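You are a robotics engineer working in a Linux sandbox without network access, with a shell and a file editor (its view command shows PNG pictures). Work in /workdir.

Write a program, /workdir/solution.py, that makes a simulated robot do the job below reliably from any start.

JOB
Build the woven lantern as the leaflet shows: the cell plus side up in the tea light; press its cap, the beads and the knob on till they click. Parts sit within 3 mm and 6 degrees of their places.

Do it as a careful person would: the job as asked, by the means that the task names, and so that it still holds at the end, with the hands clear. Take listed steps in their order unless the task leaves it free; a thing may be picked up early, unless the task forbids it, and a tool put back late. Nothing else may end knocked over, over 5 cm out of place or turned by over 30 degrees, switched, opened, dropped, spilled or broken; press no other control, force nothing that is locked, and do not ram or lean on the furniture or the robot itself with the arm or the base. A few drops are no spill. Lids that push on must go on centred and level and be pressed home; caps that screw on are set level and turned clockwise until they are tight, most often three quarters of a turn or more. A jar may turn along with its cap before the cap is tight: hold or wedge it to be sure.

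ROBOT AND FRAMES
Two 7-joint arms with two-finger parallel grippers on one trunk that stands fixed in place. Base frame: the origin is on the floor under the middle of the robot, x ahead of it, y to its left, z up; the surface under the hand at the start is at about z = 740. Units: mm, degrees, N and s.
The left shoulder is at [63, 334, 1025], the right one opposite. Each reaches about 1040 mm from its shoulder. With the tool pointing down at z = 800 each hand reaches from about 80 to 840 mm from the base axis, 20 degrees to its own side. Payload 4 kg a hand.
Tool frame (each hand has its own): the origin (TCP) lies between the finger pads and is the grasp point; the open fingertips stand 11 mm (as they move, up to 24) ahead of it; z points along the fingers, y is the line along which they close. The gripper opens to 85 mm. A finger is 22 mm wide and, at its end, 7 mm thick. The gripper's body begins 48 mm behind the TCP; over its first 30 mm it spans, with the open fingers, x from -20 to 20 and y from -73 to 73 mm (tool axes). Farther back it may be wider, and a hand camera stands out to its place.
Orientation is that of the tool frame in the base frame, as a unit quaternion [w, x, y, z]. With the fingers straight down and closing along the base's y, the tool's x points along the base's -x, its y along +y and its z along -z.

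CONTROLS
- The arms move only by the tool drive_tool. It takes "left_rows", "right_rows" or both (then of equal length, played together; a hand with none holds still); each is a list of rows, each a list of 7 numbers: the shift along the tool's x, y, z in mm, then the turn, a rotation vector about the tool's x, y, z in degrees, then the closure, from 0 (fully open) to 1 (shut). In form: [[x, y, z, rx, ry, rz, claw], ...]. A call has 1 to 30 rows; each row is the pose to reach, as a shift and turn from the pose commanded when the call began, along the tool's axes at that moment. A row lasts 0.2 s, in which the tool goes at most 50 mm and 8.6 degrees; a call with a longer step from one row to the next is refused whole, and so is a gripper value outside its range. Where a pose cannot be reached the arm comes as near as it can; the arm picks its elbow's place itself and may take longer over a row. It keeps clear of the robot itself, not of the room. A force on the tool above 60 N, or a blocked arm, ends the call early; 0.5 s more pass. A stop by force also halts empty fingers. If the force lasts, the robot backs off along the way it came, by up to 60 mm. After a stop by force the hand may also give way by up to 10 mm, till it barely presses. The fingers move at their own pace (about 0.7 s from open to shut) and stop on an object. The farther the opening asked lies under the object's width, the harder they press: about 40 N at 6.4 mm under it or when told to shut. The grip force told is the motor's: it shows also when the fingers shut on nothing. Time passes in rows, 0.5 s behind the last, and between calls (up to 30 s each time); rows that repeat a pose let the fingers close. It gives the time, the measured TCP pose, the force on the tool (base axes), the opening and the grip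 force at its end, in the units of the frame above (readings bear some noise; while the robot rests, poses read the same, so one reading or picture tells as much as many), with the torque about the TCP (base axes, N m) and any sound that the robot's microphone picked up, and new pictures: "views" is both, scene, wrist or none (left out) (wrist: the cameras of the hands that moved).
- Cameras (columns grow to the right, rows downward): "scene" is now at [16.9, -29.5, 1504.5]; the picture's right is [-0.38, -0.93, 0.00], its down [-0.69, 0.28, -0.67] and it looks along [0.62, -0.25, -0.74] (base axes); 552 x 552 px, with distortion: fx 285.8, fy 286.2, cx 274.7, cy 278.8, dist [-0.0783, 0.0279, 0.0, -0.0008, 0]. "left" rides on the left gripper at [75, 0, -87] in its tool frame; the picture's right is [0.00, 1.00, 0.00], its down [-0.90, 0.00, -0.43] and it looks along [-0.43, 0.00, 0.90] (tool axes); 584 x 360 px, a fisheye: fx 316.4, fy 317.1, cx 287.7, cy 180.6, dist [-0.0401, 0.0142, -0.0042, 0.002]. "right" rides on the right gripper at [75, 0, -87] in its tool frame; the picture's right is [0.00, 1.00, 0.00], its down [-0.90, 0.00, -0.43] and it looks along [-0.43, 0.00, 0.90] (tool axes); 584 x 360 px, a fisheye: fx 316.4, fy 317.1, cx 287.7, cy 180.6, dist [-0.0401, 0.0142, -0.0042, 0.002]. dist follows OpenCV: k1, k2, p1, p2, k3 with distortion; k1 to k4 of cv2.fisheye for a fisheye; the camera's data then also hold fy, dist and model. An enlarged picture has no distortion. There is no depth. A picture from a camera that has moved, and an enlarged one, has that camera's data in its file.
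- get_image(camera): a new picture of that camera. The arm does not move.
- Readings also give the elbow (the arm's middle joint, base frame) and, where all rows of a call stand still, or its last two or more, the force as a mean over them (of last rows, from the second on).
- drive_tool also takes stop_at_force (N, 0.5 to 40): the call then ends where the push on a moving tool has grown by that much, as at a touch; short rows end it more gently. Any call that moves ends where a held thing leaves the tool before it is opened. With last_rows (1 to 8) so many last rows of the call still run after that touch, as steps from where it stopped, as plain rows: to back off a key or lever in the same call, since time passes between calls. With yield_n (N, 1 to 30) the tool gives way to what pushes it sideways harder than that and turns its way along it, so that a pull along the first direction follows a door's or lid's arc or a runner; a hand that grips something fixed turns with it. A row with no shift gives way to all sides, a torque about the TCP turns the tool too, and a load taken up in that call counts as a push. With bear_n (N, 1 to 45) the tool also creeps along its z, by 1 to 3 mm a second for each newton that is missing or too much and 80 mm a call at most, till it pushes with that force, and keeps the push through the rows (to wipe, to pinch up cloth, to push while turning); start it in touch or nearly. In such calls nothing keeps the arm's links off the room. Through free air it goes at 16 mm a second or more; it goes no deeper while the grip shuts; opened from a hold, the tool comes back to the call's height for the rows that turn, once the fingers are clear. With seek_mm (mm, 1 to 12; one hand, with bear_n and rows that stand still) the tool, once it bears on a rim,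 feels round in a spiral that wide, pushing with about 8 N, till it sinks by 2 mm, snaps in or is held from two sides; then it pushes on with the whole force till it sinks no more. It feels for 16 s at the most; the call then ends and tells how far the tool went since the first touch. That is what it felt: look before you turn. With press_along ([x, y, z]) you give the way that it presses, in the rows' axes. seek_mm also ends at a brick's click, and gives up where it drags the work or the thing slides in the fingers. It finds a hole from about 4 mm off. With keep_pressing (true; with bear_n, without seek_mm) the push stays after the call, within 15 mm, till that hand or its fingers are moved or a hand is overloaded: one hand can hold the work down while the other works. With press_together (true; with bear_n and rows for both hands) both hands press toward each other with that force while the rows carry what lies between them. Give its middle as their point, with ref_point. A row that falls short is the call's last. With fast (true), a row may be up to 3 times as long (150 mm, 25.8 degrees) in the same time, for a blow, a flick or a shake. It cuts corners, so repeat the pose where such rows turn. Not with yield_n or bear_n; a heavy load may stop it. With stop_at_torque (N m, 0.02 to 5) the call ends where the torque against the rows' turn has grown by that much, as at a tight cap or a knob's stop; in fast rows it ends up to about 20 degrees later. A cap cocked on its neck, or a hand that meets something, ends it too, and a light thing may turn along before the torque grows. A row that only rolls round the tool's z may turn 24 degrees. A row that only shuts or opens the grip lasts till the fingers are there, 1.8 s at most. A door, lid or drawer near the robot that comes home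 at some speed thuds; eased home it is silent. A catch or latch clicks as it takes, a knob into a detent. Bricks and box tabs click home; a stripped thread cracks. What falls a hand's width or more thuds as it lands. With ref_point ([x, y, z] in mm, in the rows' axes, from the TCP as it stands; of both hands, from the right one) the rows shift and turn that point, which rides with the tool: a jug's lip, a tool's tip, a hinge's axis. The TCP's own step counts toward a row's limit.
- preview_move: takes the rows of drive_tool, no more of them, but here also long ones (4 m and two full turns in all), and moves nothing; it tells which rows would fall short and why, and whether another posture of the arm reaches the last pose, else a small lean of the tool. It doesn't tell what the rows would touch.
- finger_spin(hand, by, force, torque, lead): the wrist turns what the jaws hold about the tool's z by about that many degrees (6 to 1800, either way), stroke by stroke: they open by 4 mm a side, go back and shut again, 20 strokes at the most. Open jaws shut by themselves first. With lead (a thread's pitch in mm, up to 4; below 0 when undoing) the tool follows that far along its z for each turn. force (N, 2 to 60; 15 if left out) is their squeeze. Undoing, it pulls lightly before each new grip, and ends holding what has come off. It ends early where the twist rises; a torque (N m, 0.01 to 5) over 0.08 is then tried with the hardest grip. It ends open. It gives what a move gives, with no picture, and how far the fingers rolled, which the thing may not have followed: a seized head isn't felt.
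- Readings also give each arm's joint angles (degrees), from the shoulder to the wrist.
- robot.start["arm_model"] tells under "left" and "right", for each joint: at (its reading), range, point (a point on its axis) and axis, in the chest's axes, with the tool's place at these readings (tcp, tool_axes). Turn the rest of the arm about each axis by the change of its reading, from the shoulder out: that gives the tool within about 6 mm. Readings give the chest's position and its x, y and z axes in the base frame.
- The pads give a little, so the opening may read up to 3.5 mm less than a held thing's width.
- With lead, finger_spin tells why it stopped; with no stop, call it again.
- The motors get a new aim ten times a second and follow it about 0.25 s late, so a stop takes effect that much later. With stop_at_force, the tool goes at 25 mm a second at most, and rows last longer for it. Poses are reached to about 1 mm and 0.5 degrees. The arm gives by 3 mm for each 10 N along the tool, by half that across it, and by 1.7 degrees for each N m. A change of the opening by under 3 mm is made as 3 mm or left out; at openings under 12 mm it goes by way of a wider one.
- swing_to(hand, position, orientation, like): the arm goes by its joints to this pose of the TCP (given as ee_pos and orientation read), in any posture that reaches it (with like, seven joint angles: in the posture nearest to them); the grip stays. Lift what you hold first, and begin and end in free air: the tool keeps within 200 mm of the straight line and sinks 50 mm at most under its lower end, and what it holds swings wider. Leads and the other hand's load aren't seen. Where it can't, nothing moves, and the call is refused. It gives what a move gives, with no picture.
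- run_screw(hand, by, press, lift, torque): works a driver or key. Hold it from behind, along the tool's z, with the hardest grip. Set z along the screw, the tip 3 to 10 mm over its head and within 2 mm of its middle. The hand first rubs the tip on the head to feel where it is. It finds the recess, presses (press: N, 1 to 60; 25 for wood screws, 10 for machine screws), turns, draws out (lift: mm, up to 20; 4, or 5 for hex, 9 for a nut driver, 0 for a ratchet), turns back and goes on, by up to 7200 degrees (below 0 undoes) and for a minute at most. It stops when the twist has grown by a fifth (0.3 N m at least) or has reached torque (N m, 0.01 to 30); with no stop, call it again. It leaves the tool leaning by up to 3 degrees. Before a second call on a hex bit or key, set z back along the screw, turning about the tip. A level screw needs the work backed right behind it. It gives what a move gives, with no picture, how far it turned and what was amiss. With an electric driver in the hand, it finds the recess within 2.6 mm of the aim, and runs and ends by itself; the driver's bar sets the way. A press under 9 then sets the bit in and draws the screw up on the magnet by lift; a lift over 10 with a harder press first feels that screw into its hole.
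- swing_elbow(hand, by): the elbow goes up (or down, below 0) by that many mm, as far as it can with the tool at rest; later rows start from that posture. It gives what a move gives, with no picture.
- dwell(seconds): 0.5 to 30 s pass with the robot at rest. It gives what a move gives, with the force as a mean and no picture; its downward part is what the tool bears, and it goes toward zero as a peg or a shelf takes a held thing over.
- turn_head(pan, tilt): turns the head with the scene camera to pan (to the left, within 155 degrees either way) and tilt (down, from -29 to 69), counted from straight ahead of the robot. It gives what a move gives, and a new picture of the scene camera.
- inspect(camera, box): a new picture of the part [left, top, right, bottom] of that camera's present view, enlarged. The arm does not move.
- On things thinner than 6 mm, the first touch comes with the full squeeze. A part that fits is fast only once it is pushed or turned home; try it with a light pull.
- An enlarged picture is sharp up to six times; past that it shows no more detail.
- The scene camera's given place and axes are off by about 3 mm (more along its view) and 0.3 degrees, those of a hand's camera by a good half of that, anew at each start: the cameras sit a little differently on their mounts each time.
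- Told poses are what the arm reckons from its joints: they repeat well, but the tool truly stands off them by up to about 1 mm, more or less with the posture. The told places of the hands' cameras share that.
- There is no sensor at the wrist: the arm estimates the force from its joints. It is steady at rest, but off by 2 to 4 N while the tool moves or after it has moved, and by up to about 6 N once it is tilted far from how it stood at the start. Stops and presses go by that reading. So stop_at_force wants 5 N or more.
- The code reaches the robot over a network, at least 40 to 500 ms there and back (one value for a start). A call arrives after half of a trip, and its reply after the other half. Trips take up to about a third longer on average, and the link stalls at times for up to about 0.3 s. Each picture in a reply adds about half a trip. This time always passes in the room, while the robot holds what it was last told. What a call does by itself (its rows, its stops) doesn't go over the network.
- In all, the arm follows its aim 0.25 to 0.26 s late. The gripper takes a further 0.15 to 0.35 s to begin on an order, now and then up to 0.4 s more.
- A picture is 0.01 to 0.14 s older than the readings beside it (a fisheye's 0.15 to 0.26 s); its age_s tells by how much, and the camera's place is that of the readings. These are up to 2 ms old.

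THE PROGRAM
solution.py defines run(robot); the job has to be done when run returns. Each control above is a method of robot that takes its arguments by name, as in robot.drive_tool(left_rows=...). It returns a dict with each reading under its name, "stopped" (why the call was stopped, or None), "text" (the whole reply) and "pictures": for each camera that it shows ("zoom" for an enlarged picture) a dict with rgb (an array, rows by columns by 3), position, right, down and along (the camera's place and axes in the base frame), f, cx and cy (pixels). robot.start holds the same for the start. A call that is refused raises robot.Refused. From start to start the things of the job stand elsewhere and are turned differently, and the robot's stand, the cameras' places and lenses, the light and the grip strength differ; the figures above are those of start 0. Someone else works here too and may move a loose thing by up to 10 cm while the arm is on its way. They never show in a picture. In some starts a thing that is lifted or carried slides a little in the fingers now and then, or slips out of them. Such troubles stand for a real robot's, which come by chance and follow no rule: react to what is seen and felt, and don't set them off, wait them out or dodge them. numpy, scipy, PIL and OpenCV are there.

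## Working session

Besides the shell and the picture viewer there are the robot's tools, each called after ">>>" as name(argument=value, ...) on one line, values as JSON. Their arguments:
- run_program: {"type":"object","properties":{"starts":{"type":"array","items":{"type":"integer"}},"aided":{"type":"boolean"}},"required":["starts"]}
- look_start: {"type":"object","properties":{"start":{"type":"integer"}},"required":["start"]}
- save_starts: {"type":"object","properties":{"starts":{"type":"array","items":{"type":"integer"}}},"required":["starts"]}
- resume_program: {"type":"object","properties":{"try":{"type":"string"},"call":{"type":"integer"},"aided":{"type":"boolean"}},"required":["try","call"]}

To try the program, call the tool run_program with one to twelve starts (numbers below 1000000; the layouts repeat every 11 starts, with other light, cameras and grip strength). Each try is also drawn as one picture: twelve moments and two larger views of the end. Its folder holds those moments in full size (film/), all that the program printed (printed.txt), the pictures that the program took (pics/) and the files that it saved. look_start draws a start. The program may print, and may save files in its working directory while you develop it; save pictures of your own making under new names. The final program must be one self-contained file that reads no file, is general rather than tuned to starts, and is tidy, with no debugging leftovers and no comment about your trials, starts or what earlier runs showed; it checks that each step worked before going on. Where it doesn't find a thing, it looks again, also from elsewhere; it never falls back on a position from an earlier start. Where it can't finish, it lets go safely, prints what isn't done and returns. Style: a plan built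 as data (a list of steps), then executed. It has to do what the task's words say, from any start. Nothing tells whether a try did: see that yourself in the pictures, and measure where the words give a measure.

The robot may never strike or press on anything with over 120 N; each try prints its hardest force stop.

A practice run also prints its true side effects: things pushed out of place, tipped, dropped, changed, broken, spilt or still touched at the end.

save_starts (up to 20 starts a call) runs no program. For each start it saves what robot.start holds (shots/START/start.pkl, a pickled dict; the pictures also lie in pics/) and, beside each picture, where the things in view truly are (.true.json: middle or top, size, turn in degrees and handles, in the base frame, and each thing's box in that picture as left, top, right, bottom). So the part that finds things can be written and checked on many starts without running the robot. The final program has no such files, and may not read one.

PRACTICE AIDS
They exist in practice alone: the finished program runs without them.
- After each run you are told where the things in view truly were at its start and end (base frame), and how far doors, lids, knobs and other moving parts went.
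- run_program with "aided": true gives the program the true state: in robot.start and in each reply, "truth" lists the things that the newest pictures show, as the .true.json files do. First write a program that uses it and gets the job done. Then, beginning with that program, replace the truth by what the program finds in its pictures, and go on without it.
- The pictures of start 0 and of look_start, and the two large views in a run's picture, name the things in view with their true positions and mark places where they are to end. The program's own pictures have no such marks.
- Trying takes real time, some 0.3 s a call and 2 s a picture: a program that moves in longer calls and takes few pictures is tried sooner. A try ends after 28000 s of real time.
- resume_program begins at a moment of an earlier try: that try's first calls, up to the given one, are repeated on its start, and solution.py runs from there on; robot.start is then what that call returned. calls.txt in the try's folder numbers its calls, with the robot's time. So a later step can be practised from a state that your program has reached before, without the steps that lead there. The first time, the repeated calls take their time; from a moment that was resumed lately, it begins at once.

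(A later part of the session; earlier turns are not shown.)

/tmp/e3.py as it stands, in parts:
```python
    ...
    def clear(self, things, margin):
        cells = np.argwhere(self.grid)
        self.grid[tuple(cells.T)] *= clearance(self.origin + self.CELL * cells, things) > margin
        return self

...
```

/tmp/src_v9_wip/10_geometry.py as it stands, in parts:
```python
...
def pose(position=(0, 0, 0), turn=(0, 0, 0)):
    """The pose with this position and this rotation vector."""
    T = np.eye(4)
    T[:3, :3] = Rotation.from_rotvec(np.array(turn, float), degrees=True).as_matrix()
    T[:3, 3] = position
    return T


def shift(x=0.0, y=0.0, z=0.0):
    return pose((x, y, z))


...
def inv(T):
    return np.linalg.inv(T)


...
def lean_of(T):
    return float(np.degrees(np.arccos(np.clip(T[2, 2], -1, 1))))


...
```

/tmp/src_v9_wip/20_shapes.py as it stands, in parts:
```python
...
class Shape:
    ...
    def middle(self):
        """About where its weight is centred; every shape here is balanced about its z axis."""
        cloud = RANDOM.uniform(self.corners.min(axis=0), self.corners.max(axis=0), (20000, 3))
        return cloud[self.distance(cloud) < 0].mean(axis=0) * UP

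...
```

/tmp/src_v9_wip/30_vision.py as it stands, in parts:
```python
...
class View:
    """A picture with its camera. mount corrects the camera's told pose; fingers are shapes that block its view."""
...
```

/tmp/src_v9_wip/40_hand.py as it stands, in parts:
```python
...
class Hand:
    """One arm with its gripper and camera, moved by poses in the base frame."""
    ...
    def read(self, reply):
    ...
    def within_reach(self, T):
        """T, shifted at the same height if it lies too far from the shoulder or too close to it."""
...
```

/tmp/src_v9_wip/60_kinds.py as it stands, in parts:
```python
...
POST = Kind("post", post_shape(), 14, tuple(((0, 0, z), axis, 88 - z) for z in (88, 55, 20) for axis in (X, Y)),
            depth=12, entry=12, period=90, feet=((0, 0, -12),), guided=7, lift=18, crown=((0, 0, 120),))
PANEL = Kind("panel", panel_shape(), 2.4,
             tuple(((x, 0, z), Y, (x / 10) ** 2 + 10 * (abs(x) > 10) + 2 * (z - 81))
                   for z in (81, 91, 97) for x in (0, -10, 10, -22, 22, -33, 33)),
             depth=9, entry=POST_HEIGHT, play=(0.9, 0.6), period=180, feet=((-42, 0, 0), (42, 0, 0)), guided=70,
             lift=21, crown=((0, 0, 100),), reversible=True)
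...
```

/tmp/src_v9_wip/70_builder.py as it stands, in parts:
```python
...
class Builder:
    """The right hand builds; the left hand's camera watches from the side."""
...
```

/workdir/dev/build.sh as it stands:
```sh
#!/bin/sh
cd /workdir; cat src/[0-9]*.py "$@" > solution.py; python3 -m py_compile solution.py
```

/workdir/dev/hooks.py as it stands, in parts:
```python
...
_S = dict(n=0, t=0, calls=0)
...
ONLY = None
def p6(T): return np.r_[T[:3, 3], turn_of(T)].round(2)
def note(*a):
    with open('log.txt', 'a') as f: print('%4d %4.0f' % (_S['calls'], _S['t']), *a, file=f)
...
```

```bash
cd /workdir && cat > dev/x_drop.py <<'EOF'
import json as _js
_NAMES = {'tea light': 'tea light body', 'cell': 'coin cell', 'cap': 'flame cap', 'shade': 'shade', 'post': 'post', 'panel': 'woven panel', 'frame': 'frame', 'bead': 'bead', 'arch': 'card arch', 'knob': 'knob'}
DROPS = {'panel': .75}; ONLY = list(range(4, 12))
def _things(r):
    t = r.get('truth') or []; return t['things'] if isinstance(t, dict) else t
_seen = {}
def _picture(self):
    r = self.robot.get_image(camera=self.side)
    for x in _things(r): _seen[x['name'], tuple(x['centre'])] = x
    return View(r['pictures'][self.side], self.mount)
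Hand.picture = _picture
_put0, _drive0, _search0 = Builder.put, Hand.drive, Builder.search_for
_done = set()
def _put(self, step, seat):
    if 'rnd' not in _S: _S['rnd'] = np.random.default_rng(int(abs(self.hand.pose[:3, 3]).sum() * 1000) + globals().get('SEED', 0))
    if step.name not in _done and _S['rnd'].random() < DROPS.get(step.name, DROPS.get(step.kind.name, 0)): _S['drop'] = self.held.kind.width
    _done.add(step.name)
    return _put0(self, step, seat)
def _drive(self, poses, **o):
    if self.side == 'right' and 'drop' in _S:
        w = _S.pop('drop'); r = _S['rnd']
        d = np.array([r.uniform(-7, 5), r.uniform(-3, 3), r.uniform(10, 60)])
        poses = [pose(d * s) @ self.aim for s in (.5, 1, 1, 1, 1, 1)]
        rows = [[*map(float, p6(inv(self.aim) @ T)), 1 - (self.opening if i < 3 else 13) / 85] for i, T in enumerate(poses)]
        poses = [shift(z=z) @ poses[-1] for z in (30, 60, 60, 60)]
        rows += [[*map(float, p6(inv(self.aim) @ self.within_reach(T))), 1 - 13 / 85] for T in poses]
        note('DROP', d.round()); self.read(self.robot.drive_tool(right_rows=rows)); self.aim = self.pose; self.stopped = 'the held thing left the tool'
        return
    _drive0(self, poses, **o)
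def _search(self, lost, **k):
    _seen.clear(); t = _tm.process_time()
    found = _search0(self, lost, **k)
    c = [x for x in _seen.values() if (lost.colour + ' ' + _NAMES[lost.kind.name]).strip() in x['name'] and 'rack' not in x['name'] and not (lost.kind in (POST, PANEL) and x['tilt'] < 3)]
    note('TRUE', [(x['centre'], x['tilt']) for x in c], 'FOUND', [(p.middle.round(), round(lean_of(p.pose))) for p in found], 'cpu %.0f' % (_tm.process_time() - t))
    _js.dump(c, open('true%d.json' % _S['calls'], 'w'))
    return found
Builder.put, Hand.drive, Builder.search_for = _put, _drive, _search
EOF
dev/build.sh dev/hooks.py dev/x_drop.py
```

```text
(no output)
```

>>> run_program(starts=[0,1,2,3,4,5], aided=true)

```text
start 0: the program ran to its end; ended at 1999 s after 841 calls; force stops 0; side effects: none; picture: runs/050_start0/film.png
truly, at the start (base frame, mm): tea light body middle [575.0, -280.0, 747.0], turned -9.0 degrees; coin cell middle [520.0, -227.0, 756.0], turned -90.0 degrees; paper shade middle [625.0, -165.0, 775.0], turned -63.0 degrees; grooved post middle [718.0, -140.0, 812.0], turned -90.0 degrees; grooved post middle [772.0, -140.0, 812.0], turned -90.0 degrees; grooved post middle [718.0, -194.0, 812.0], turned -90.0 degrees; grooved post middle [772.0, -194.0, 812.0], turned -90.0 degrees; red woven panel middle [617.0, -627.0, 795.0], turned -90.0 degrees; blue woven panel middle [663.0, -627.0, 795.0], turned -90.0 degrees; red woven panel middle [755.0, -627.0, 795.0], turned -90.0 degrees; blue woven panel middle [709.0, -627.0, 795.0], turned -90.0 degrees; top frame middle [764.0, -377.0, 744.0], turned 2.0 degrees; red card arch middle [525.0, -627.0, 774.0], turned -90.0 degrees; blue card arch middle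 [571.0, -627.0, 778.0], turned -90.0 degrees; flame cap middle [670.0, -258.0, 755.0], turned -49.0 degrees; gold bead middle [463.0, -468.0, 749.0], turned -97.0 degrees
truly, at the end (base frame, mm): tea light body middle [575.0, -280.0, 747.0], turned -9.0 degrees; coin cell middle [520.0, -227.0, 756.0], turned -90.0 degrees; paper shade middle [625.0, -165.0, 775.0], turned -63.0 degrees; grooved post middle [580.0, -463.0, 820.0], turned -90.0 degrees; grooved post middle [580.0, -371.0, 820.0], turned -180.0 degrees; grooved post middle [672.0, -463.0, 820.0], turned -90.0 degrees; grooved post middle [672.0, -371.0, 820.0], turned -90.0 degrees; red woven panel middle [672.0, -417.0, 816.0], turned -89.0 degrees; blue woven panel middle [697.0, -564.0, 762.0], turned -92.0 degrees; red woven panel middle [755.0, -627.0, 795.0], turned -90.0 degrees; blue woven panel middle [627.0, -463.0, 816.0], turned 0.0 degrees; top frame middle [764.0, -377.0, 744.0], turned 2.0 degrees; red card arch middle [525.0, -627.0, 774.0], turned -90.0 degrees; blue card arch middle [571.0, -627.0, 779.0], turned -90.0 degrees; flame cap middle [670.0, -258.0, 755.0], turned -49.0 degrees; gold bead middle [463.0, -468.0, 749.0], turned -97.0 degrees
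far panel: the panel has slipped out of the fingers
right panel: the panel has slipped out of the fingers
right panel: the panel had to be shoved to where it can be gripped
left panel: the panel had to be shoved to where it can be gripped
left panel: the panel had to be shoved to where it can be gripped
left panel: the panel had to be shoved to where it can be gripped
left panel: the fingers have missed the panel
left panel: the panel has slipped out of the fingers
left panel: the fingers have missed the panel
Stopped: no panel was found that can be picked up
Not done: tea light, cell, cap, shade, left panel, near panel, frame, bead on the far right post, bead on the near right post, bead on the far left post, bead on the near left post, red arch, blue arch, knob

start 1: the program ran to its end; ended at 1644 s after 701 calls; force stops 0; side effects: none; picture: runs/050_start1/film.png
truly, at the start (base frame, mm): tea light body middle [383.0, -488.0, 747.0], turned 124.0 degrees; coin cell middle [520.0, -277.0, 756.0], turned -90.0 degrees; paper shade middle [638.0, -217.0, 775.0], turned 109.0 degrees; grooved post middle [718.0, -191.0, 812.0], turned -90.0 degrees; grooved post middle [772.0, -191.0, 812.0], turned -90.0 degrees; grooved post middle [718.0, -245.0, 812.0], turned -90.0 degrees; grooved post middle [772.0, -245.0, 812.0], turned -90.0 degrees; red woven panel middle [616.0, -677.0, 795.0], turned -90.0 degrees; blue woven panel middle [662.0, -678.0, 795.0], turned -90.0 degrees; red woven panel middle [754.0, -677.0, 795.0], turned -90.0 degrees; blue woven panel middle [708.0, -677.0, 795.0], turned -90.0 degrees; top frame middle [772.0, -465.0, 744.0], turned -87.0 degrees; red card arch middle [525.0, -677.0, 774.0], turned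 -90.0 degrees; blue card arch middle [571.0, -677.0, 778.0], turned -90.0 degrees; flame cap middle [457.0, -297.0, 755.0], turned 105.0 degrees; gold bead middle [603.0, -326.0, 749.0], turned -35.0 degrees
truly, at the end (base frame, mm): tea light body middle [383.0, -488.0, 747.0], turned 124.0 degrees; coin cell middle [520.0, -277.0, 756.0], turned -90.0 degrees; paper shade middle [638.0, -217.0, 775.0], turned 109.0 degrees; grooved post middle [580.0, -513.0, 820.0], turned -90.0 degrees; grooved post middle [579.0, -421.0, 820.0], turned -89.0 degrees; grooved post middle [672.0, -513.0, 820.0], turned -90.0 degrees; grooved post middle [671.0, -421.0, 820.0], turned -90.0 degrees; red woven panel middle [585.0, -678.0, 798.0], turned -90.0 degrees; blue woven panel middle [626.0, -514.0, 816.0], turned 0.0 degrees; red woven panel middle [671.0, -466.0, 816.0], turned 90.0 degrees; blue woven panel middle [672.0, -607.0, 758.0], turned -90.0 degrees; top frame middle [772.0, -465.0, 744.0], turned -87.0 degrees; red card arch middle [525.0, -677.0, 774.0], turned -90.0 degrees; blue card arch middle [570.0, -678.0, 779.0], turned -90.0 degrees; flame cap middle [457.0, -297.0, 755.0], turned 105.0 degrees; gold bead middle [603.0, -326.0, 749.0], turned -35.0 degrees
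far panel: the panel has slipped out of the fingers
left panel: the panel has slipped out of the fingers
left panel: the panel had to be shoved to where it can be gripped
left panel: the fingers have missed the panel
left panel: the panel had to be shoved to where it can be gripped
left panel: the panel is stuck
left panel: the panel had to be shoved to where it can be gripped
Stopped: no panel was found that can be picked up
Not done: tea light, cell, cap, shade, left panel, near panel, frame, bead on the far right post, bead on the near right post, bead on the far left post, bead on the near left post, red arch, blue arch, knob

start 2: the program ran to its end; ended at 1564 s after 634 calls; force stops 0; side effects: none; picture: runs/050_start2/film.png
truly, at the start (base frame, mm): tea light body middle [484.0, -157.0, 747.0], turned 40.0 degrees; coin cell middle [520.0, -227.0, 756.0], turned -90.0 degrees; paper shade middle [426.0, -375.0, 775.0], turned 24.0 degrees; grooved post middle [718.0, -141.0, 812.0], turned -90.0 degrees; grooved post middle [772.0, -141.0, 812.0], turned -90.0 degrees; grooved post middle [718.0, -195.0, 812.0], turned -90.0 degrees; grooved post middle [772.0, -195.0, 812.0], turned -90.0 degrees; red woven panel middle [616.0, -627.0, 795.0], turned -90.0 degrees; blue woven panel middle [662.0, -628.0, 795.0], turned -90.0 degrees; red woven panel middle [754.0, -627.0, 795.0], turned -90.0 degrees; blue woven panel middle [708.0, -627.0, 795.0], turned -90.0 degrees; top frame middle [777.0, -398.0, 744.0], turned -87.0 degrees; red card arch middle [525.0, -627.0, 774.0], turned -90.0 degrees; blue card arch middle [571.0, -627.0, 778.0], turned -90.0 degrees; flame cap middle [642.0, -211.0, 755.0], turned 73.0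 degrees; gold bead middle [466.0, -277.0, 749.0], turned -25.0 degrees
truly, at the end (base frame, mm): tea light body middle [484.0, -157.0, 747.0], turned 40.0 degrees; coin cell middle [520.0, -227.0, 756.0], turned -90.0 degrees; paper shade middle [426.0, -375.0, 775.0], turned 24.0 degrees; grooved post middle [579.0, -464.0, 820.0], turned -90.0 degrees; grooved post middle [579.0, -372.0, 820.0], turned 180.0 degrees; grooved post middle [672.0, -463.0, 820.0], turned -90.0 degrees; grooved post middle [671.0, -371.0, 820.0], turned -90.0 degrees; red woven panel middle [672.0, -418.0, 816.0], turned -89.0 degrees; blue woven panel middle [497.0, -499.0, 741.0], turned -173.0 degrees; red woven panel middle [754.0, -627.0, 795.0], turned -90.0 degrees; blue woven panel middle [626.0, -464.0, 816.0], turned 0.0 degrees; top frame middle [777.0, -398.0, 744.0], turned -87.0 degrees; red card arch middle [525.0, -627.0, 774.0], turned -90.0 degrees; blue card arch middle [544.0, -593.0, 763.0], turned -56.0 degrees; flame cap middle [642.0, -211.0, 755.0], turned 73.0 degrees; gold bead middle [466.0, -277.0, 749.0], turned -25.0 degrees
right panel: the panel has slipped out of the fingers
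left panel: the panel had to be shoved to where it can be gripped
left panel: the panel had to be shoved to where it can be gripped
left panel: the panel is stuck
left panel: the panel had to be shoved to where it can be gripped
left panel: the panel has slipped out of the fingers
Stopped: no panel was found that can be picked up
Not done: tea light, cell, cap, shade, left panel, near panel, frame, bead on the far right post, bead on the near right post, bead on the far left post, bead on the near left post, red arch, blue arch, knob

start 3: the program ran to its end; ended at 1727 s after 661 calls; force stops 0; side effects: none; picture: runs/050_start3/film.png
truly, at the start (base frame, mm): tea light body middle [572.0, -309.0, 747.0], turned -95.0 degrees; coin cell middle [520.0, -227.0, 756.0], turned -90.0 degrees; paper shade middle [640.0, -211.0, 775.0], turned -71.0 degrees; grooved post middle [718.0, -141.0, 812.0], turned -90.0 degrees; grooved post middle [772.0, -141.0, 812.0], turned -90.0 degrees; grooved post middle [718.0, -195.0, 812.0], turned -90.0 degrees; grooved post middle [772.0, -195.0, 812.0], turned -90.0 degrees; red woven panel middle [616.0, -627.0, 795.0], turned -90.0 degrees; blue woven panel middle [662.0, -628.0, 795.0], turned -90.0 degrees; red woven panel middle [754.0, -627.0, 795.0], turned -90.0 degrees; blue woven panel middle [708.0, -627.0, 795.0], turned -90.0 degrees; top frame middle [755.0, -481.0, 744.0], turned 161.0 degrees; red card arch middle [525.0, -627.0, 774.0], turned -90.0 degrees; blue card arch middle [571.0, -627.0, 778.0], turned -90.0 degrees; flame cap middle [489.0, -166.0, 755.0], turned 83.0 degrees; gold bead middle [493.0, -373.0, 749.0], turned -122.0 degrees
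truly, at the end (base frame, mm): tea light body middle [572.0, -309.0, 747.0], turned -95.0 degrees; coin cell middle [520.0, -227.0, 756.0], turned -90.0 degrees; paper shade middle [640.0, -211.0, 775.0], turned -71.0 degrees; grooved post middle [580.0, -463.0, 820.0], turned -90.0 degrees; grooved post middle [579.0, -371.0, 820.0], turned -180.0 degrees; grooved post middle [672.0, -464.0, 820.0], turned -90.0 degrees; grooved post middle [672.0, -372.0, 820.0], turned -90.0 degrees; red woven panel middle [585.0, -626.0, 798.0], turned -90.0 degrees; blue woven panel middle [658.0, -614.0, 768.0], turned -90.0 degrees; red woven panel middle [672.0, -417.0, 816.0], turned -90.0 degrees; blue woven panel middle [710.0, -627.0, 795.0], turned -90.0 degrees; top frame middle [755.0, -481.0, 744.0], turned 161.0 degrees; red card arch middle [525.0, -627.0, 774.0], turned -90.0 degrees; blue card arch middle [570.0, -627.0, 779.0], turned -90.0 degrees; flame cap middle [489.0, -166.0, 755.0], turned 83.0 degrees; gold bead middle [493.0, -373.0, 749.0], turned -122.0 degrees
far panel: the panel has slipped out of the fingers
right panel: the panel has slipped out of the fingers
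right panel: the panel had to be shoved to where it can be gripped
right panel: the panel had to be shoved to where it can be gripped
right panel: the panel had to be shoved to where it can be gripped
right panel: the panel had to be shoved to where it can be gripped
right panel: the panel had to be shoved to where it can be gripped
right panel: the panel had to be shoved to where it can be gripped
right panel: the panel had to be shoved to where it can be gripped
right panel: the panel had to be shoved to where it can be gripped
Stopped: the right panel could not be fitted
Not done: tea light, cell, cap, shade, right panel, left panel, near panel, frame, bead on the far right post, bead on the near right post, bead on the far left post, bead on the near left post, red arch, blue arch, knob

start 4: the program ran to its end; ended at 3025 s after 1262 calls; force stops 0; side effects: none; picture: runs/050_start4/film.png
truly, at the start (base frame, mm): tea light body middle [578.0, -257.0, 747.0], turned 85.0 degrees; coin cell middle [520.0, -227.0, 756.0], turned -90.0 degrees; paper shade middle [723.0, -254.0, 775.0], turned 70.0 degrees; grooved post middle [718.0, -140.0, 812.0], turned -90.0 degrees; grooved post middle [772.0, -140.0, 812.0], turned -90.0 degrees; grooved post middle [718.0, -194.0, 812.0], turned -90.0 degrees; grooved post middle [772.0, -194.0, 812.0], turned -90.0 degrees; red woven panel middle [617.0, -627.0, 795.0], turned -90.0 degrees; blue woven panel middle [663.0, -627.0, 795.0], turned -90.0 degrees; red woven panel middle [755.0, -627.0, 795.0], turned -90.0 degrees; blue woven panel middle [709.0, -627.0, 795.0], turned -90.0 degrees; top frame middle [771.0, -367.0, 744.0], turned -86.0 degrees; red card arch middle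 [525.0, -627.0, 774.0], turned -90.0 degrees; blue card arch middle [571.0, -627.0, 778.0], turned -90.0 degrees; flame cap middle [421.0, -413.0, 755.0], turned -121.0 degrees; gold bead middle [738.0, -96.0, 749.0], turned 79.0 degrees
truly, at the end (base frame, mm): tea light body middle [578.0, -257.0, 747.0], turned 85.0 degrees; coin cell middle [520.0, -227.0, 756.0], turned -90.0 degrees; paper shade middle [723.0, -254.0, 775.0], turned 70.0 degrees; grooved post middle [579.0, -463.0, 820.0], turned -90.0 degrees; grooved post middle [579.0, -371.0, 820.0], turned 180.0 degrees; grooved post middle [671.0, -463.0, 820.0], turned 0.0 degrees; grooved post middle [671.0, -371.0, 820.0], turned -90.0 degrees; red woven panel middle [642.0, -605.0, 763.0], turned -128.0 degrees; blue woven panel middle [605.0, -526.0, 766.0], turned -128.0 degrees; red woven panel middle [672.0, -417.0, 816.0], turned -90.0 degrees; blue woven panel middle [625.0, -463.0, 816.0], turned -1.0 degrees; top frame middle [771.0, -367.0, 744.0], turned -86.0 degrees; red card arch middle [525.0, -627.0, 774.0], turned -90.0 degrees; blue card arch middle [571.0, -628.0, 779.0], turned -90.0 degrees; flame cap middle [421.0, -413.0, 755.0], turned -121.0 degrees; gold bead middle [738.0, -96.0, 749.0], turned 79.0 degrees
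far panel: the panel has slipped out of the fingers
far panel: the panel had to be shoved to where it can be gripped
right panel: the panel has slipped out of the fingers
right panel: the panel had to be shoved to where it can be gripped
left panel: the panel had to be shoved to where it can be gripped
left panel: the fingers have missed the panel
left panel: the fingers have missed the panel
left panel: the fingers have missed the panel
left panel: the panel had to be shoved to where it can be gripped
left panel: the panel is stuck
left panel: the panel has slipped out of the fingers
Stopped: no panel was found that can be picked up
Not done: tea light, cell, cap, shade, left panel, near panel, frame, bead on the far right post, bead on the near right post, bead on the far left post, bead on the near left post, red arch, blue arch, knob

start 5: the program ran to its end; ended at 2433 s after 1026 calls; force stops 0; side effects: none; picture: runs/050_start5/film.png
truly, at the start (base frame, mm): tea light body middle [702.0, -305.0, 747.0], turned 15.0 degrees; coin cell middle [520.0, -227.0, 756.0], turned -90.0 degrees; paper shade middle [343.0, -356.0, 775.0], turned 143.0 degrees; grooved post middle [718.0, -140.0, 812.0], turned -90.0 degrees; grooved post middle [772.0, -140.0, 812.0], turned -90.0 degrees; grooved post middle [718.0, -194.0, 812.0], turned -90.0 degrees; grooved post middle [772.0, -194.0, 812.0], turned -90.0 degrees; red woven panel middle [617.0, -627.0, 795.0], turned -90.0 degrees; blue woven panel middle [663.0, -627.0, 795.0], turned -90.0 degrees; red woven panel middle [755.0, -627.0, 795.0], turned -90.0 degrees; blue woven panel middle [709.0, -627.0, 795.0], turned -90.0 degrees; top frame middle [775.0, -404.0, 744.0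], turned -87.0 degrees; red card arch middle [525.0, -627.0, 774.0], turned -90.0 degrees; blue card arch middle [571.0, -627.0, 778.0], turned -90.0 degrees; flame cap middle [493.0, -292.0, 755.0], turned 167.0 degrees; gold bead middle [487.0, -509.0, 749.0], turned -125.0 degrees
truly, at the end (base frame, mm): tea light body middle [702.0, -305.0, 747.0], turned 15.0 degrees; coin cell middle [520.0, -227.0, 756.0], turned -90.0 degrees; paper shade middle [343.0, -356.0, 775.0], turned 143.0 degrees; grooved post middle [580.0, -464.0, 820.0], turned -90.0 degrees; grooved post middle [579.0, -371.0, 820.0], turned -180.0 degrees; grooved post middle [672.0, -464.0, 820.0], turned -90.0 degrees; grooved post middle [672.0, -371.0, 820.0], turned 180.0 degrees; red woven panel middle [585.0, -628.0, 798.0], turned -90.0 degrees; blue woven panel middle [627.0, -464.0, 816.0], turned -1.0 degrees; red woven panel middle [672.0, -419.0, 816.0], turned -90.0 degrees; blue woven panel middle [626.0, -371.0, 816.0], turned 0.0 degrees; top frame middle [775.0, -404.0, 744.0], turned -87.0 degrees; red card arch middle [525.0, -627.0, 774.0], turned -90.0 degrees; blue card arch middle [571.0, -627.0, 779.0], turned -90.0 degrees; flame cap middle [493.0, -292.0, 755.0], turned 167.0 degrees; gold bead middle [487.0, -509.0, 749.0], turned -125.0 degrees
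far panel: the panel has slipped out of the fingers
far panel: the fingers have missed the panel
far panel: the fingers have missed the panel
far panel: the fingers have missed the panel
far panel: the fingers have missed the panel
far panel: the fingers have missed the panel
far panel: the fingers have missed the panel
far panel: the fingers have missed the panel
right panel: the panel has slipped out of the fingers
near panel: the fingers have missed the panel
near panel: the fingers have missed the panel
near panel: the fingers have missed the panel
near panel: the fingers have missed the panel
near panel: the fingers have missed the panel
near panel: the fingers have missed the panel
near panel: the fingers have missed the panel
near panel: the fingers have missed the panel
near panel: the fingers have missed the panel
Stopped: the near panel could not be fitted
Not done: tea light, cell, cap, shade, near panel, frame, bead on the far right post, bead on the near right post, bead on the far left post, bead on the near left post, red arch, blue arch, knob
```

```bash
cd /workdir && cp dev/good_v3.py solution.py; for d in runs/050_*; do echo == $d; grep -E "DROP|TRUE|TROUBLE|STOPPED|STEP.*panel|shove|no hold|Error" $d/log.txt | cut -c1-170; done
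```

```text
== runs/050_start0
 129  224 STEP far panel
 138  239 DROP [-2. -1. 55.]
 140  244 TROUBLE the panel has slipped out of the fingers
 170  298 TRUE [([616.0, -621.0, 801.0], 11)] FOUND [(array([ 617., -621.,  801.]), 10)] cpu 23
 199  367 STEP right panel
 208  382 DROP [-5.  1. 54.]
 210  387 TROUBLE the panel has slipped out of the fingers
 250  469 TRUE [([618.0, -628.0, 781.0], 68)] FOUND [(array([ 616., -630.,  760.]), 90)] cpu 30
 250  469   no hold [ 566.35 -629.53  759.64   69.1    68.84   69.55]
 250  469   shove [ 616. -630.  760.] [[0.0, 47.0, 0.0]] yaw 240 tilt -0 cost 12.0
 254  507   shoved [ 0.3 44.8 22.7] [ 2.8 -3.7  1.5]
 255  509 TROUBLE the panel had to be shoved to where it can be gripped
 312  636 TRUE [([618.0, -627.0, 780.0], 69)] FOUND [] cpu 50
 344  699 STEP left panel
 394  781 TRUE [([618.0, -627.0, 781.0], 68)] FOUND [(array([ 616., -627.,  760.]), 89)] cpu 22
 394  781   no hold [ 566.46 -627.17  759.76  -68.06   69.09  -69.  ]
 394  781   shove [ 616. -627.  760.] [[0.0, 41.0, 0.0]] yaw 90 tilt -0 cost 10.6
 398  811   shoved [-0.1 40.7 18.1] [ 1.1 -1.9  1. ]
 399  813 TROUBLE the panel had to be shoved to where it can be gripped
 437  895 TRUE [([627.0, -625.0, 763.0], 90)] FOUND [(array([ 629., -626.,  762.]), 90)] cpu 36
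 437  895   no hold [ 578.79 -626.9   762.41  -70.3    68.09  -68.83]
 437  895   shove [ 629. -626.  762.] [[0.0, 41.0, 0.0]] yaw 240 tilt -0 cost 6.0
 441  929   shoved [ 1.2 39.2  0.2] [-0.1 -3.   4.1]
 442  930 TROUBLE the panel had to be shoved to where it can be gripped
 490 1047 TRUE [([629.0, -591.0, 763.0], 90)] FOUND [(array([ 629., -592.,  763.]), 90)] cpu 55
 490 1047   no hold [ 579.42 -593.07  762.65   67.97   70.45   70.4 ]
 490 1047   shove [ 629. -592.  763.] [[0.0, 7.0, 0.0]] yaw 210 tilt -0 cost 4.9
 494 1082   shoved [ 0.2  6.2 -0.4] [ 1.  -1.7  4.1]
 495 1084 TROUBLE the panel had to be shoved to where it can be gripped
 552 1226 TRUE [([629.0, -585.0, 763.0], 90)] FOUND [(array([ 613., -586.,  763.]), 90)] cpu 69
 559 1263 TROUBLE the fingers have missed the panel
 606 1374 TRUE [([638.0, -569.0, 763.0], 90)] FOUND [(array([ 639., -570.,  763.]), 90)] cpu 52
 613 1406 TROUBLE the panel has slipped out of the fingers
 642 1458 TRUE [([697.0, -564.0, 762.0], 90)] FOUND [(array([ 707., -553.,  789.]), 12)] cpu 25
 649 1491 TROUBLE the fingers have missed the panel
 705 1630 TRUE [([697.0, -564.0, 762.0], 90)] FOUND [(array([ 671., -564.,  762.]), 89)] cpu 66
 705 1630   no hold [ 621.62 -562.37  761.2    59.04   73.93   57.28]
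 725 1674   no hold [ 621.62 -562.37  761.2    59.04   73.93   57.28]
 772 1789 TRUE [([697.0, -564.0, 762.0], 90)] FOUND [(array([ 698., -565.,  762.]), 89)] cpu 51
 772 1789   no hold [ 647.92 -563.12  761.61   59.31   73.92   57.56]
 839 1974 TRUE [([697.0, -564.0, 762.0], 90)] FOUND [(array([ 698., -565.,  762.]), 90)] cpu 78
 839 1974   no hold [ 647.99 -563.27  761.52   59.55   74.09   57.53]
 839 1974 STOPPED Traceback (most recent call last):
== runs/050_start1
 124  212 STEP far panel
 134  228 DROP [-7.  1. 11.]
 136  233 TROUBLE the panel has slipped out of the fingers
 203  393 TRUE [([585.0, -678.0, 798.0], 42)] FOUND [] cpu 67
 237  466 STEP right panel
 264  514 STEP left panel
 273  529 DROP [ 4.  3. 14.]
 275  534 TROUBLE the panel has slipped out of the fingers
 314  611 TRUE [([668.0, -675.0, 763.0], 90)] FOUND [(array([ 667., -674.,  763.]), 90)] cpu 28
 314  611   no hold [ 617.18 -674.41  763.38   69.12   69.59   68.85]
 314  611   shove [ 667. -674.  763.] [[0.0, 44.0, 0.0]] yaw 150 tilt -0 cost 4.8
 318  655   shoved [ 0.2 41.8 -0.3] [-0.3 -1.6  6.2]
 319  657 TROUBLE the panel had to be shoved to where it can be gripped
 348  709 TRUE [([668.0, -639.0, 763.0], 90)] FOUND [(array([ 661., -610.,  811.]), 16)] cpu 21
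 355  738 TROUBLE the fingers have missed the panel
 402  844 TRUE [([668.0, -639.0, 763.0], 90)] FOUND [(array([ 668., -638.,  763.]), 90)] cpu 47
 402  844   no hold [ 617.9  -638.69  763.39   69.11   69.75   69.22]
 402  844   shove [ 668. -638.  763.] [[0.0, 5.0, 0.0]] yaw 150 tilt -0 cost 4.8
 406  877   shoved [-0.3  3.7 -0.5] [-0.7 -0.1  6.7]
 407  879 TROUBLE the panel had to be shoved to where it can be gripped
 455  989 TRUE [([668.0, -636.0, 763.0], 90)] FOUND [(array([ 668., -635.,  763.]), 90)] cpu 52
 466 1037 TROUBLE the panel is stuck
 531 1199 TRUE [([669.0, -608.0, 759.0], 90)] FOUND [(array([ 652., -607.,  758.]), 90)] cpu 77
 531 1199   no hold [ 602.03 -606.74  758.4   -86.85   56.07  -86.72]
 531 1199   shove [ 652. -577.  745.] [[-0.0, -28.0, 0.0]] yaw 90 tilt -15 cost 27.9
 536 1239   shoved [  2.8 -18.    4.5] [-0.8  2.6  3.3]
 537 1240 TROUBLE the panel had to be shoved to where it can be gripped
 594 1378 TRUE [([672.0, -607.0, 758.0], 90)] FOUND [] cpu 64
 652 1496 TRUE [([672.0, -607.0, 758.0], 90)] FOUND [(array([ 671., -609.,  748.]), 90)] cpu 37
 652 1496   no hold [ 620.93 -608.56  747.56  -75.65   64.61  -76.13]
 699 1621 TRUE [([672.0, -607.0, 758.0], 90)] FOUND [(array([ 697., -616.,  750.]), 91)] cpu 51
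 699 1621   no hold [ 647.35 -615.69  750.71   61.2    74.84   60.09]
 699 1621 STOPPED Traceback (most recent call last):
== runs/050_start2
 125  232 STEP far panel
 152  279 STEP right panel
 161  296 DROP [ 2.  0. 30.]
 163  301 TROUBLE the panel has slipped out of the fingers
 229  466 TRUE [([618.0, -627.0, 781.0], 68)] FOUND [] cpu 65
 257  531 STEP left panel
 316  644 TRUE [([618.0, -627.0, 781.0], 68)] FOUND [(array([ 628., -473.,  811.]), 89)] cpu 28
 316  644   no hold [ 577.86 -473.33  810.67  120.36   12.22  121.86]
 316  644   shove [ 628. -478.  787.] [[0.0, 1.0, 5.0], [0.0, 2.0, 5.0]] yaw 90 tilt -15 cost 23.5
 321  692   shoved [0.2 4.4 4.3] [-1.4 -1.1 -1.8]
 322  694 TROUBLE the panel had to be shoved to where it can be gripped
 369  808 TRUE [([618.0, -627.0, 781.0], 68)] FOUND [(array([ 629., -473.,  793.]), 11)] cpu 47
 369  808   no hold [ 629.41 -482.77  743.69  -10.81   -0.58    0.09]
 369  808   shove [ 629. -478.  768.] [[-0.0, 1.0, 5.0], [-0.0, 1.0, 5.0]] yaw 90 tilt -30 cost 24.4
 373  851   shoved [0.3 3.9 4.2] [-1.1 -0.4 -0.7]
 374  853 TROUBLE the panel had to be shoved to where it can be gripped
 412  941 TRUE [([618.0, -627.0, 781.0], 68)] FOUND [(array([ 618., -627.,  780.]), 68)] cpu 39
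 421  982 TROUBLE the panel is stuck
 459 1069 TRUE [([614.0, -629.0, 763.0], 90)] FOUND [(array([ 613., -628.,  763.]), 90)] cpu 40
 459 1069   no hold [ 563.59 -628.27  763.12   69.15   69.83   68.82]
 459 1069   shove [ 613. -628.  763.] [[0.0, 44.0, 0.0]] yaw 90 tilt -0 cost 5.7
 464 1113   shoved [ 0.5 42.9  2.9] [-0.7 -2.8  5.1]
 465 1115 TROUBLE the panel had to be shoved to where it can be gripped
 512 1232 TRUE [([614.0, -585.0, 763.0], 90)] FOUND [(array([ 614., -584.,  763.]), 90)] cpu 52
 521 1280 DROP [-2. -3. 13.]
 523 1285 TROUBLE the panel has slipped out of the fingers
 553 1343 TRUE [([497.0, -499.0, 741.0], 90)] FOUND [(array([ 496., -498.,  741.]), 90)] cpu 25
 553 1343   no hold [ 502.09 -547.92  741.06    7.13 -123.69 -123.73]
 573 1393   no hold [ 502.09 -547.92  741.06    7.13 -123.69 -123.73]
 603 1458 TRUE [([497.0, -499.0, 741.0], 90)] FOUND [(array([ 496., -499.,  741.]), 90)] cpu 24
 603 1458   no hold [ 501.94 -548.08  741.24  -89.94   -5.52    5.13]
 632 1537 TRUE [([497.0, -499.0, 741.0], 90)] FOUND [(array([ 496., -498.,  741.]), 90)] cpu 24
 632 1537   no hold [ 502.09 -548.03  741.04    7.22 -123.76 -123.71]
 632 1537 STOPPED Traceback (most recent call last):
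== runs/050_start3
 123  224 STEP far panel
 132  240 DROP [-5. -3. 55.]
 134  245 TROUBLE the panel has slipped out of the fingers
 204  417 TRUE [([585.0, -629.0, 798.0], 42)] FOUND [] cpu 68
 233  482 STEP right panel
 242  498 DROP [ 4. -2. 27.]
 244  503 TROUBLE the panel has slipped out of the fingers
 283  586 TRUE [([658.0, -629.0, 768.0], 84)] FOUND [(array([ 649., -637.,  766.]), 88)] cpu 29
 283  586   no hold [ 648.53 -686.87  763.73   -6.3  -121.77 -127.08]
 283  586   shove [ 649. -637.  766.] [[0.0, 47.0, 0.0]] yaw 150 tilt -0 cost 2.7
 287  631   shoved [ 1.4 44.9  2.5] [ 0.7 -2.7  5.2]
 288  633 TROUBLE the panel had to be shoved to where it can be gripped
 326  715 TRUE [([658.0, -629.0, 768.0], 84)] FOUND [(array([ 657., -629.,  768.]), 96)] cpu 34
 326  715   no hold [ 607.22 -629.26  772.98   73.36   74.05   65.94]
 326  715   shove [ 657. -629.  768.] [[0.0, 44.0, 0.0]] yaw 180 tilt -0 cost 2.5
 330  759   shoved [ 0.5 41.8 -0.1] [ 1.  -2.3  4. ]
 331  761 TROUBLE the panel had to be shoved to where it can be gripped
 387  901 TRUE [([658.0, -628.0, 768.0], 84)] FOUND [(array([ 709., -628.,  794.]), 0)] cpu 62
 387  901   no hold [ 709.3  -628.3   744.55    0.      0.    -89.88]
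 387  901   no hold [ 710.1  -629.3   744.53    0.      0.     90.  ]
 407  951   no hold [ 709.3  -628.3   744.55    0.      0.    -89.88]
 407  951   no hold [ 710.1  -629.3   744.53    0.      0.     90.  ]
 436 1018 TRUE [([658.0, -628.0, 768.0], 84)] FOUND [(array([ 656., -629.,  768.]), 96)] cpu 25
 436 1018   no hold [ 606.7  -628.74  772.62   72.99   73.84   66.14]
 436 1018   shove [ 656. -629.  768.] [[0.0, 43.0, 0.0]] yaw 90 tilt -0 cost 1.6
 440 1058   shoved [-0.  40.8 -0.5] [ 1.4 -3.   5.6]
 441 1060 TROUBLE the panel had to be shoved to where it can be gripped
 479 1147 TRUE [([658.0, -626.0, 768.0], 84)] FOUND [(array([ 657., -626.,  768.]), 96)] cpu 40
 479 1147   no hold [ 607.17 -626.42  772.84   72.9    73.7    66.14]
 479 1147   shove [ 657. -626.  768.] [[0.0, 41.0, 0.0]] yaw 90 tilt -0 cost 1.6
 484 1193   shoved [-0.2 38.7 -0.8] [-0.1 -2.4  4.2]
 485 1195 TROUBLE the panel had to be shoved to where it can be gripped
 523 1282 TRUE [([658.0, -623.0, 768.0], 84)] FOUND [(array([ 657., -623.,  768.]), 95)] cpu 40
 523 1282   no hold [ 606.96 -623.31  772.69  -73.73   72.83  -67.31]
 523 1282   shove [ 657. -623.  768.] [[0.0, 38.0, 0.0]] yaw 90 tilt -0 cost 1.6
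 528 1328   shoved [-0.  36.  -0.8] [ 0.4 -2.1  3.6]
 529 1330 TROUBLE the panel had to be shoved to where it can be gripped
 567 1418 TRUE [([658.0, -622.0, 768.0], 84)] FOUND [(array([ 657., -622.,  768.]), 95)] cpu 41
 567 1418   no hold [ 606.88 -622.46  772.68  -73.64   72.81  -67.21]
 567 1418   shove [ 657. -622.  768.] [[0.0, 37.0, 0.0]] yaw 90 tilt -0 cost 1.5
 572 1465   shoved [-0.  36.3 -1. ] [-0.1 -1.6  4.1]
 573 1467 TROUBLE the panel had to be shoved to where it can be gripped
 611 1553 TRUE [([658.0, -619.0, 768.0], 84)] FOUND [(array([ 657., -619.,  768.]), 97)] cpu 40
 611 1553   no hold [ 607.77 -618.86  773.36   73.69   74.36   65.75]
 611 1553   shove [ 657. -619.  768.] [[0.0, 33.0, 0.0]] yaw 90 tilt -0 cost 1.8
 615 1594   shoved [-0.4 30.9 -0.9] [-0.3 -2.   4.5]
 616 1596 TROUBLE the panel had to be shoved to where it can be gripped
 654 1681 TRUE [([658.0, -615.0, 768.0], 84)] FOUND [(array([ 657., -615.,  768.]), 97)] cpu 39
 654 1681   no hold [ 607.66 -614.93  773.64  -74.4    73.95  -66.28]
 654 1681   shove [ 657. -615.  768.] [[0.0, 29.0, 0.0]] yaw 90 tilt -0 cost 1.7
 658 1720   shoved [ 0.2 26.8 -1.2] [-1.  -3.   4.5]
 659 1722 TROUBLE the panel had to be shoved to where it can be gripped
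 659 1722 STOPPED Traceback (most recent call last):
== runs/050_start4
 125  219 STEP far panel
 135  235 DROP [ 4. -0. 45.]
 137  240 TROUBLE the panel has slipped out of the fingers
 176  323 TRUE [([599.0, -627.0, 793.0], 53)] FOUND [(array([ 605., -617.,  761.]), 91)] cpu 35
 176  323   no hold [ 605.1  -567.55  761.1     1.08 -127.55  126.36]
 176  323   shove [ 605. -617.  761.] [[0.0, 24.0, 0.0]] yaw 180 tilt -0 cost 10.4
 180  366   shoved [-0.7 23.9 32.7] [ 0.6 -0.9 -1.3]
 181  368 TROUBLE the panel had to be shoved to where it can be gripped
 246  520 TRUE [([604.0, -616.0, 791.0], 56)] FOUND [] cpu 61
 276  584 STEP right panel
 285  600 DROP [-6. -3. 24.]
 287  604 TROUBLE the panel has slipped out of the fingers
 327  686 TRUE [([631.0, -624.0, 766.0], 90)] FOUND [(array([ 631., -625.,  766.]), 90)] cpu 31
 327  686   no hold [ 580.7  -623.76  765.66   69.35   68.71   68.24]
 327  686   shove [ 631. -625.  766.] [[0.0, 41.0, 0.0]] yaw 180 tilt -0 cost 1.2
 331  722   shoved [ 0.7 39.7 -0.7] [ 0.3 -1.3  2.2]
 332  724 TROUBLE the panel had to be shoved to where it can be gripped
 388  861 TRUE [([630.0, -583.0, 766.0], 90)] FOUND [] cpu 62
 416  921 STEP left panel
 493 1089 TRUE [([630.0, -583.0, 766.0], 90)] FOUND [(array([ 623., -474.,  812.]), 89)] cpu 64
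 493 1089   no hold [ 573.03 -473.48  811.19   -8.15   88.37   -9.36]
 493 1089   shove [ 623. -479.  788.] [[0.0, 1.0, 5.0], [0.0, 2.0, 5.0]] yaw 90 tilt -15 cost 23.7
 497 1128   shoved [0.  4.4 4.4] [-0.2  1.4 -0.8]
 498 1130 TROUBLE the panel had to be shoved to where it can be gripped
 527 1183 TRUE [([630.0, -583.0, 766.0], 90)] FOUND [(array([ 623., -557.,  803.]), 24)] cpu 25
 534 1216 TROUBLE the fingers have missed the panel
 572 1296 TRUE [([630.0, -583.0, 766.0], 90)] FOUND [(array([ 623., -560.,  798.]), 22)] cpu 39
 579 1329 TROUBLE the fingers have missed the panel
 636 1467 TRUE [([630.0, -583.0, 766.0], 90)] FOUND [(array([ 630., -583.,  766.]), 90)] cpu 66
 643 1508 TROUBLE the fingers have missed the panel
 717 1699 TRUE [([633.0, -542.0, 758.0], 85)] FOUND [] cpu 93
 766 1791 TRUE [([633.0, -542.0, 758.0], 85)] FOUND [(array([ 633., -542.,  757.]), 95)] cpu 23
 766 1791   no hold [ 585.25 -556.21  761.73   49.19   90.96   66.61]
 766 1791   shove [ 633. -511.  747.] [[-0.0, -28.0, 0.0]] yaw 90 tilt -15 cost 15.6
 770 1823   shoved [  2.8 -24.1   4.2] [-1.2  7.8  8.5]
 771 1825 TROUBLE the panel had to be shoved to where it can be gripped
 848 2022 TRUE [([634.0, -563.0, 766.0], 90)] FOUND [] cpu 91
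 916 2168 TRUE [([634.0, -563.0, 766.0], 90)] FOUND [(array([ 634., -563.,  766.]), 90)] cpu 50
 926 2213 TROUBLE the panel is stuck
 982 2347 TRUE [([661.0, -564.0, 766.0], 90)] FOUND [] cpu 64
1049 2491 TRUE [([661.0, -564.0, 766.0], 90)] FOUND [] cpu 50
1088 2586 TRUE [([661.0, -564.0, 766.0], 90)] FOUND [(array([ 661., -564.,  765.]), 90)] cpu 38
1096 2629 DROP [ 0.  1. 11.]
1098 2634 TROUBLE the panel has slipped out of the fingers
1155 2769 TRUE [([605.0, -526.0, 766.0], 90)] FOUND [] cpu 64
1213 2885 TRUE [([605.0, -526.0, 766.0], 90)] FOUND [] cpu 37
1260 3006 TRUE [([605.0, -526.0, 766.0], 90)] FOUND [] cpu 52
1260 3006 STOPPED Traceback (most recent call last):
== runs/050_start5
 129  243 STEP far panel
 138  259 DROP [ 3. -0. 40.]
 140  264 TROUBLE the panel has slipped out of the fingers
 171  323 TRUE [([585.0, -628.0, 798.0], 42)] FOUND [(array([ 613., -618.,  799.]), 13)] cpu 23
 179  360 TROUBLE the fingers have missed the panel
 208  414 TRUE [([585.0, -628.0, 798.0], 42)] FOUND [(array([ 613., -615.,  795.]), 12)] cpu 19
 217  450 TROUBLE the fingers have missed the panel
 246  503 TRUE [([585.0, -628.0, 798.0], 42)] FOUND [(array([ 612., -617.,  803.]), 12)] cpu 19
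 253  530 TROUBLE the fingers have missed the panel
 282  584 TRUE [([585.0, -628.0, 798.0], 42)] FOUND [(array([ 611., -617.,  806.]), 12)] cpu 19
 290  619 TROUBLE the fingers have missed the panel
 319  672 TRUE [([585.0, -628.0, 798.0], 42)] FOUND [(array([ 611., -618.,  808.]), 12)] cpu 18
 328  708 TROUBLE the fingers have missed the panel
 357  762 TRUE [([585.0, -628.0, 798.0], 42)] FOUND [(array([ 611., -617.,  807.]), 12)] cpu 20
 365  796 TROUBLE the fingers have missed the panel
 394  850 TRUE [([585.0, -628.0, 798.0], 42)] FOUND [(array([ 611., -618.,  808.]), 12)] cpu 22
 402  886 TROUBLE the fingers have missed the panel
 440  970 TRUE [([585.0, -628.0, 798.0], 42)] FOUND [(array([ 576., -638.,  761.]), 90)] cpu 35
 440  970   no hold [ 576.15 -687.43  761.01  -90.05    0.51    0.43]
 469 1051 STEP right panel
 478 1068 DROP [ 1.  2. 17.]
 480 1072 TROUBLE the panel has slipped out of the fingers
 510 1132 TRUE [] FOUND [(array([ 664., -627.,  795.]), 0)] cpu 27
 543 1213 STEP left panel
 570 1261 STEP near panel
 570 1261   no hold [ 576.15 -687.43  761.01  -90.05    0.51    0.43]
 591 1300   no hold [ 576.15 -687.43  761.01  -90.05    0.51    0.43]
 620 1365 TRUE [([585.0, -628.0, 798.0], 42)] FOUND [(array([ 674., -423.,  851.]), 11)] cpu 26
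 628 1404 TROUBLE the fingers have missed the panel
 657 1459 TRUE [([585.0, -628.0, 798.0], 42)] FOUND [(array([ 675., -424.,  851.]), 12)] cpu 26
 666 1500 TROUBLE the fingers have missed the panel
 695 1556 TRUE [([585.0, -628.0, 798.0], 42)] FOUND [(array([ 674., -422.,  850.]), 13)] cpu 26
 703 1590 TROUBLE the fingers have missed the panel
 732 1646 TRUE [([585.0, -628.0, 798.0], 42)] FOUND [(array([ 674., -424.,  849.]), 11)] cpu 26
 741 1686 TROUBLE the fingers have missed the panel
 770 1741 TRUE [([585.0, -628.0, 798.0], 42)] FOUND [(array([ 675., -419.,  845.]), 9)] cpu 25
 778 1780 TROUBLE the fingers have missed the panel
 807 1836 TRUE [([585.0, -628.0, 798.0], 42)] FOUND [(array([ 675., -416.,  846.]), 8)] cpu 25
 814 1867 TROUBLE the fingers have missed the panel
 843 1923 TRUE [([585.0, -628.0, 798.0], 42)] FOUND [(array([ 681., -416.,  821.]), 8)] cpu 24
 843 1923   no hold [ 687.24 -417.84  771.38   -7.29   -4.81   89.53]
 863 1981   no hold [ 687.24 -417.84  771.38   -7.29   -4.81   89.53]
 893 2068 TRUE [([585.0, -628.0, 798.0], 42)] FOUND [(array([ 675., -410.,  840.]), 9)] cpu 25
 900 2101 TROUBLE the fingers have missed the panel
 929 2157 TRUE [([585.0, -628.0, 798.0], 42)] FOUND [(array([ 675., -415.,  828.]), 89)] cpu 24
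 929 2157   no hold [ 674.12 -464.63  827.41  -68.85  -69.4   -70.72]
 949 2214   no hold [ 674.12 -464.63  827.41  -68.85  -69.4   -70.72]
 978 2296 TRUE [([585.0, -628.0, 798.0], 42)] FOUND [(array([ 674., -420.,  847.]), 8)] cpu 25
 986 2335 TROUBLE the fingers have missed the panel
1016 2391 TRUE [([585.0, -628.0, 798.0], 42)] FOUND [(array([ 675., -420.,  846.]), 8)] cpu 24
1024 2428 TROUBLE the fingers have missed the panel
1024 2428 STOPPED Traceback (most recent call last):
```

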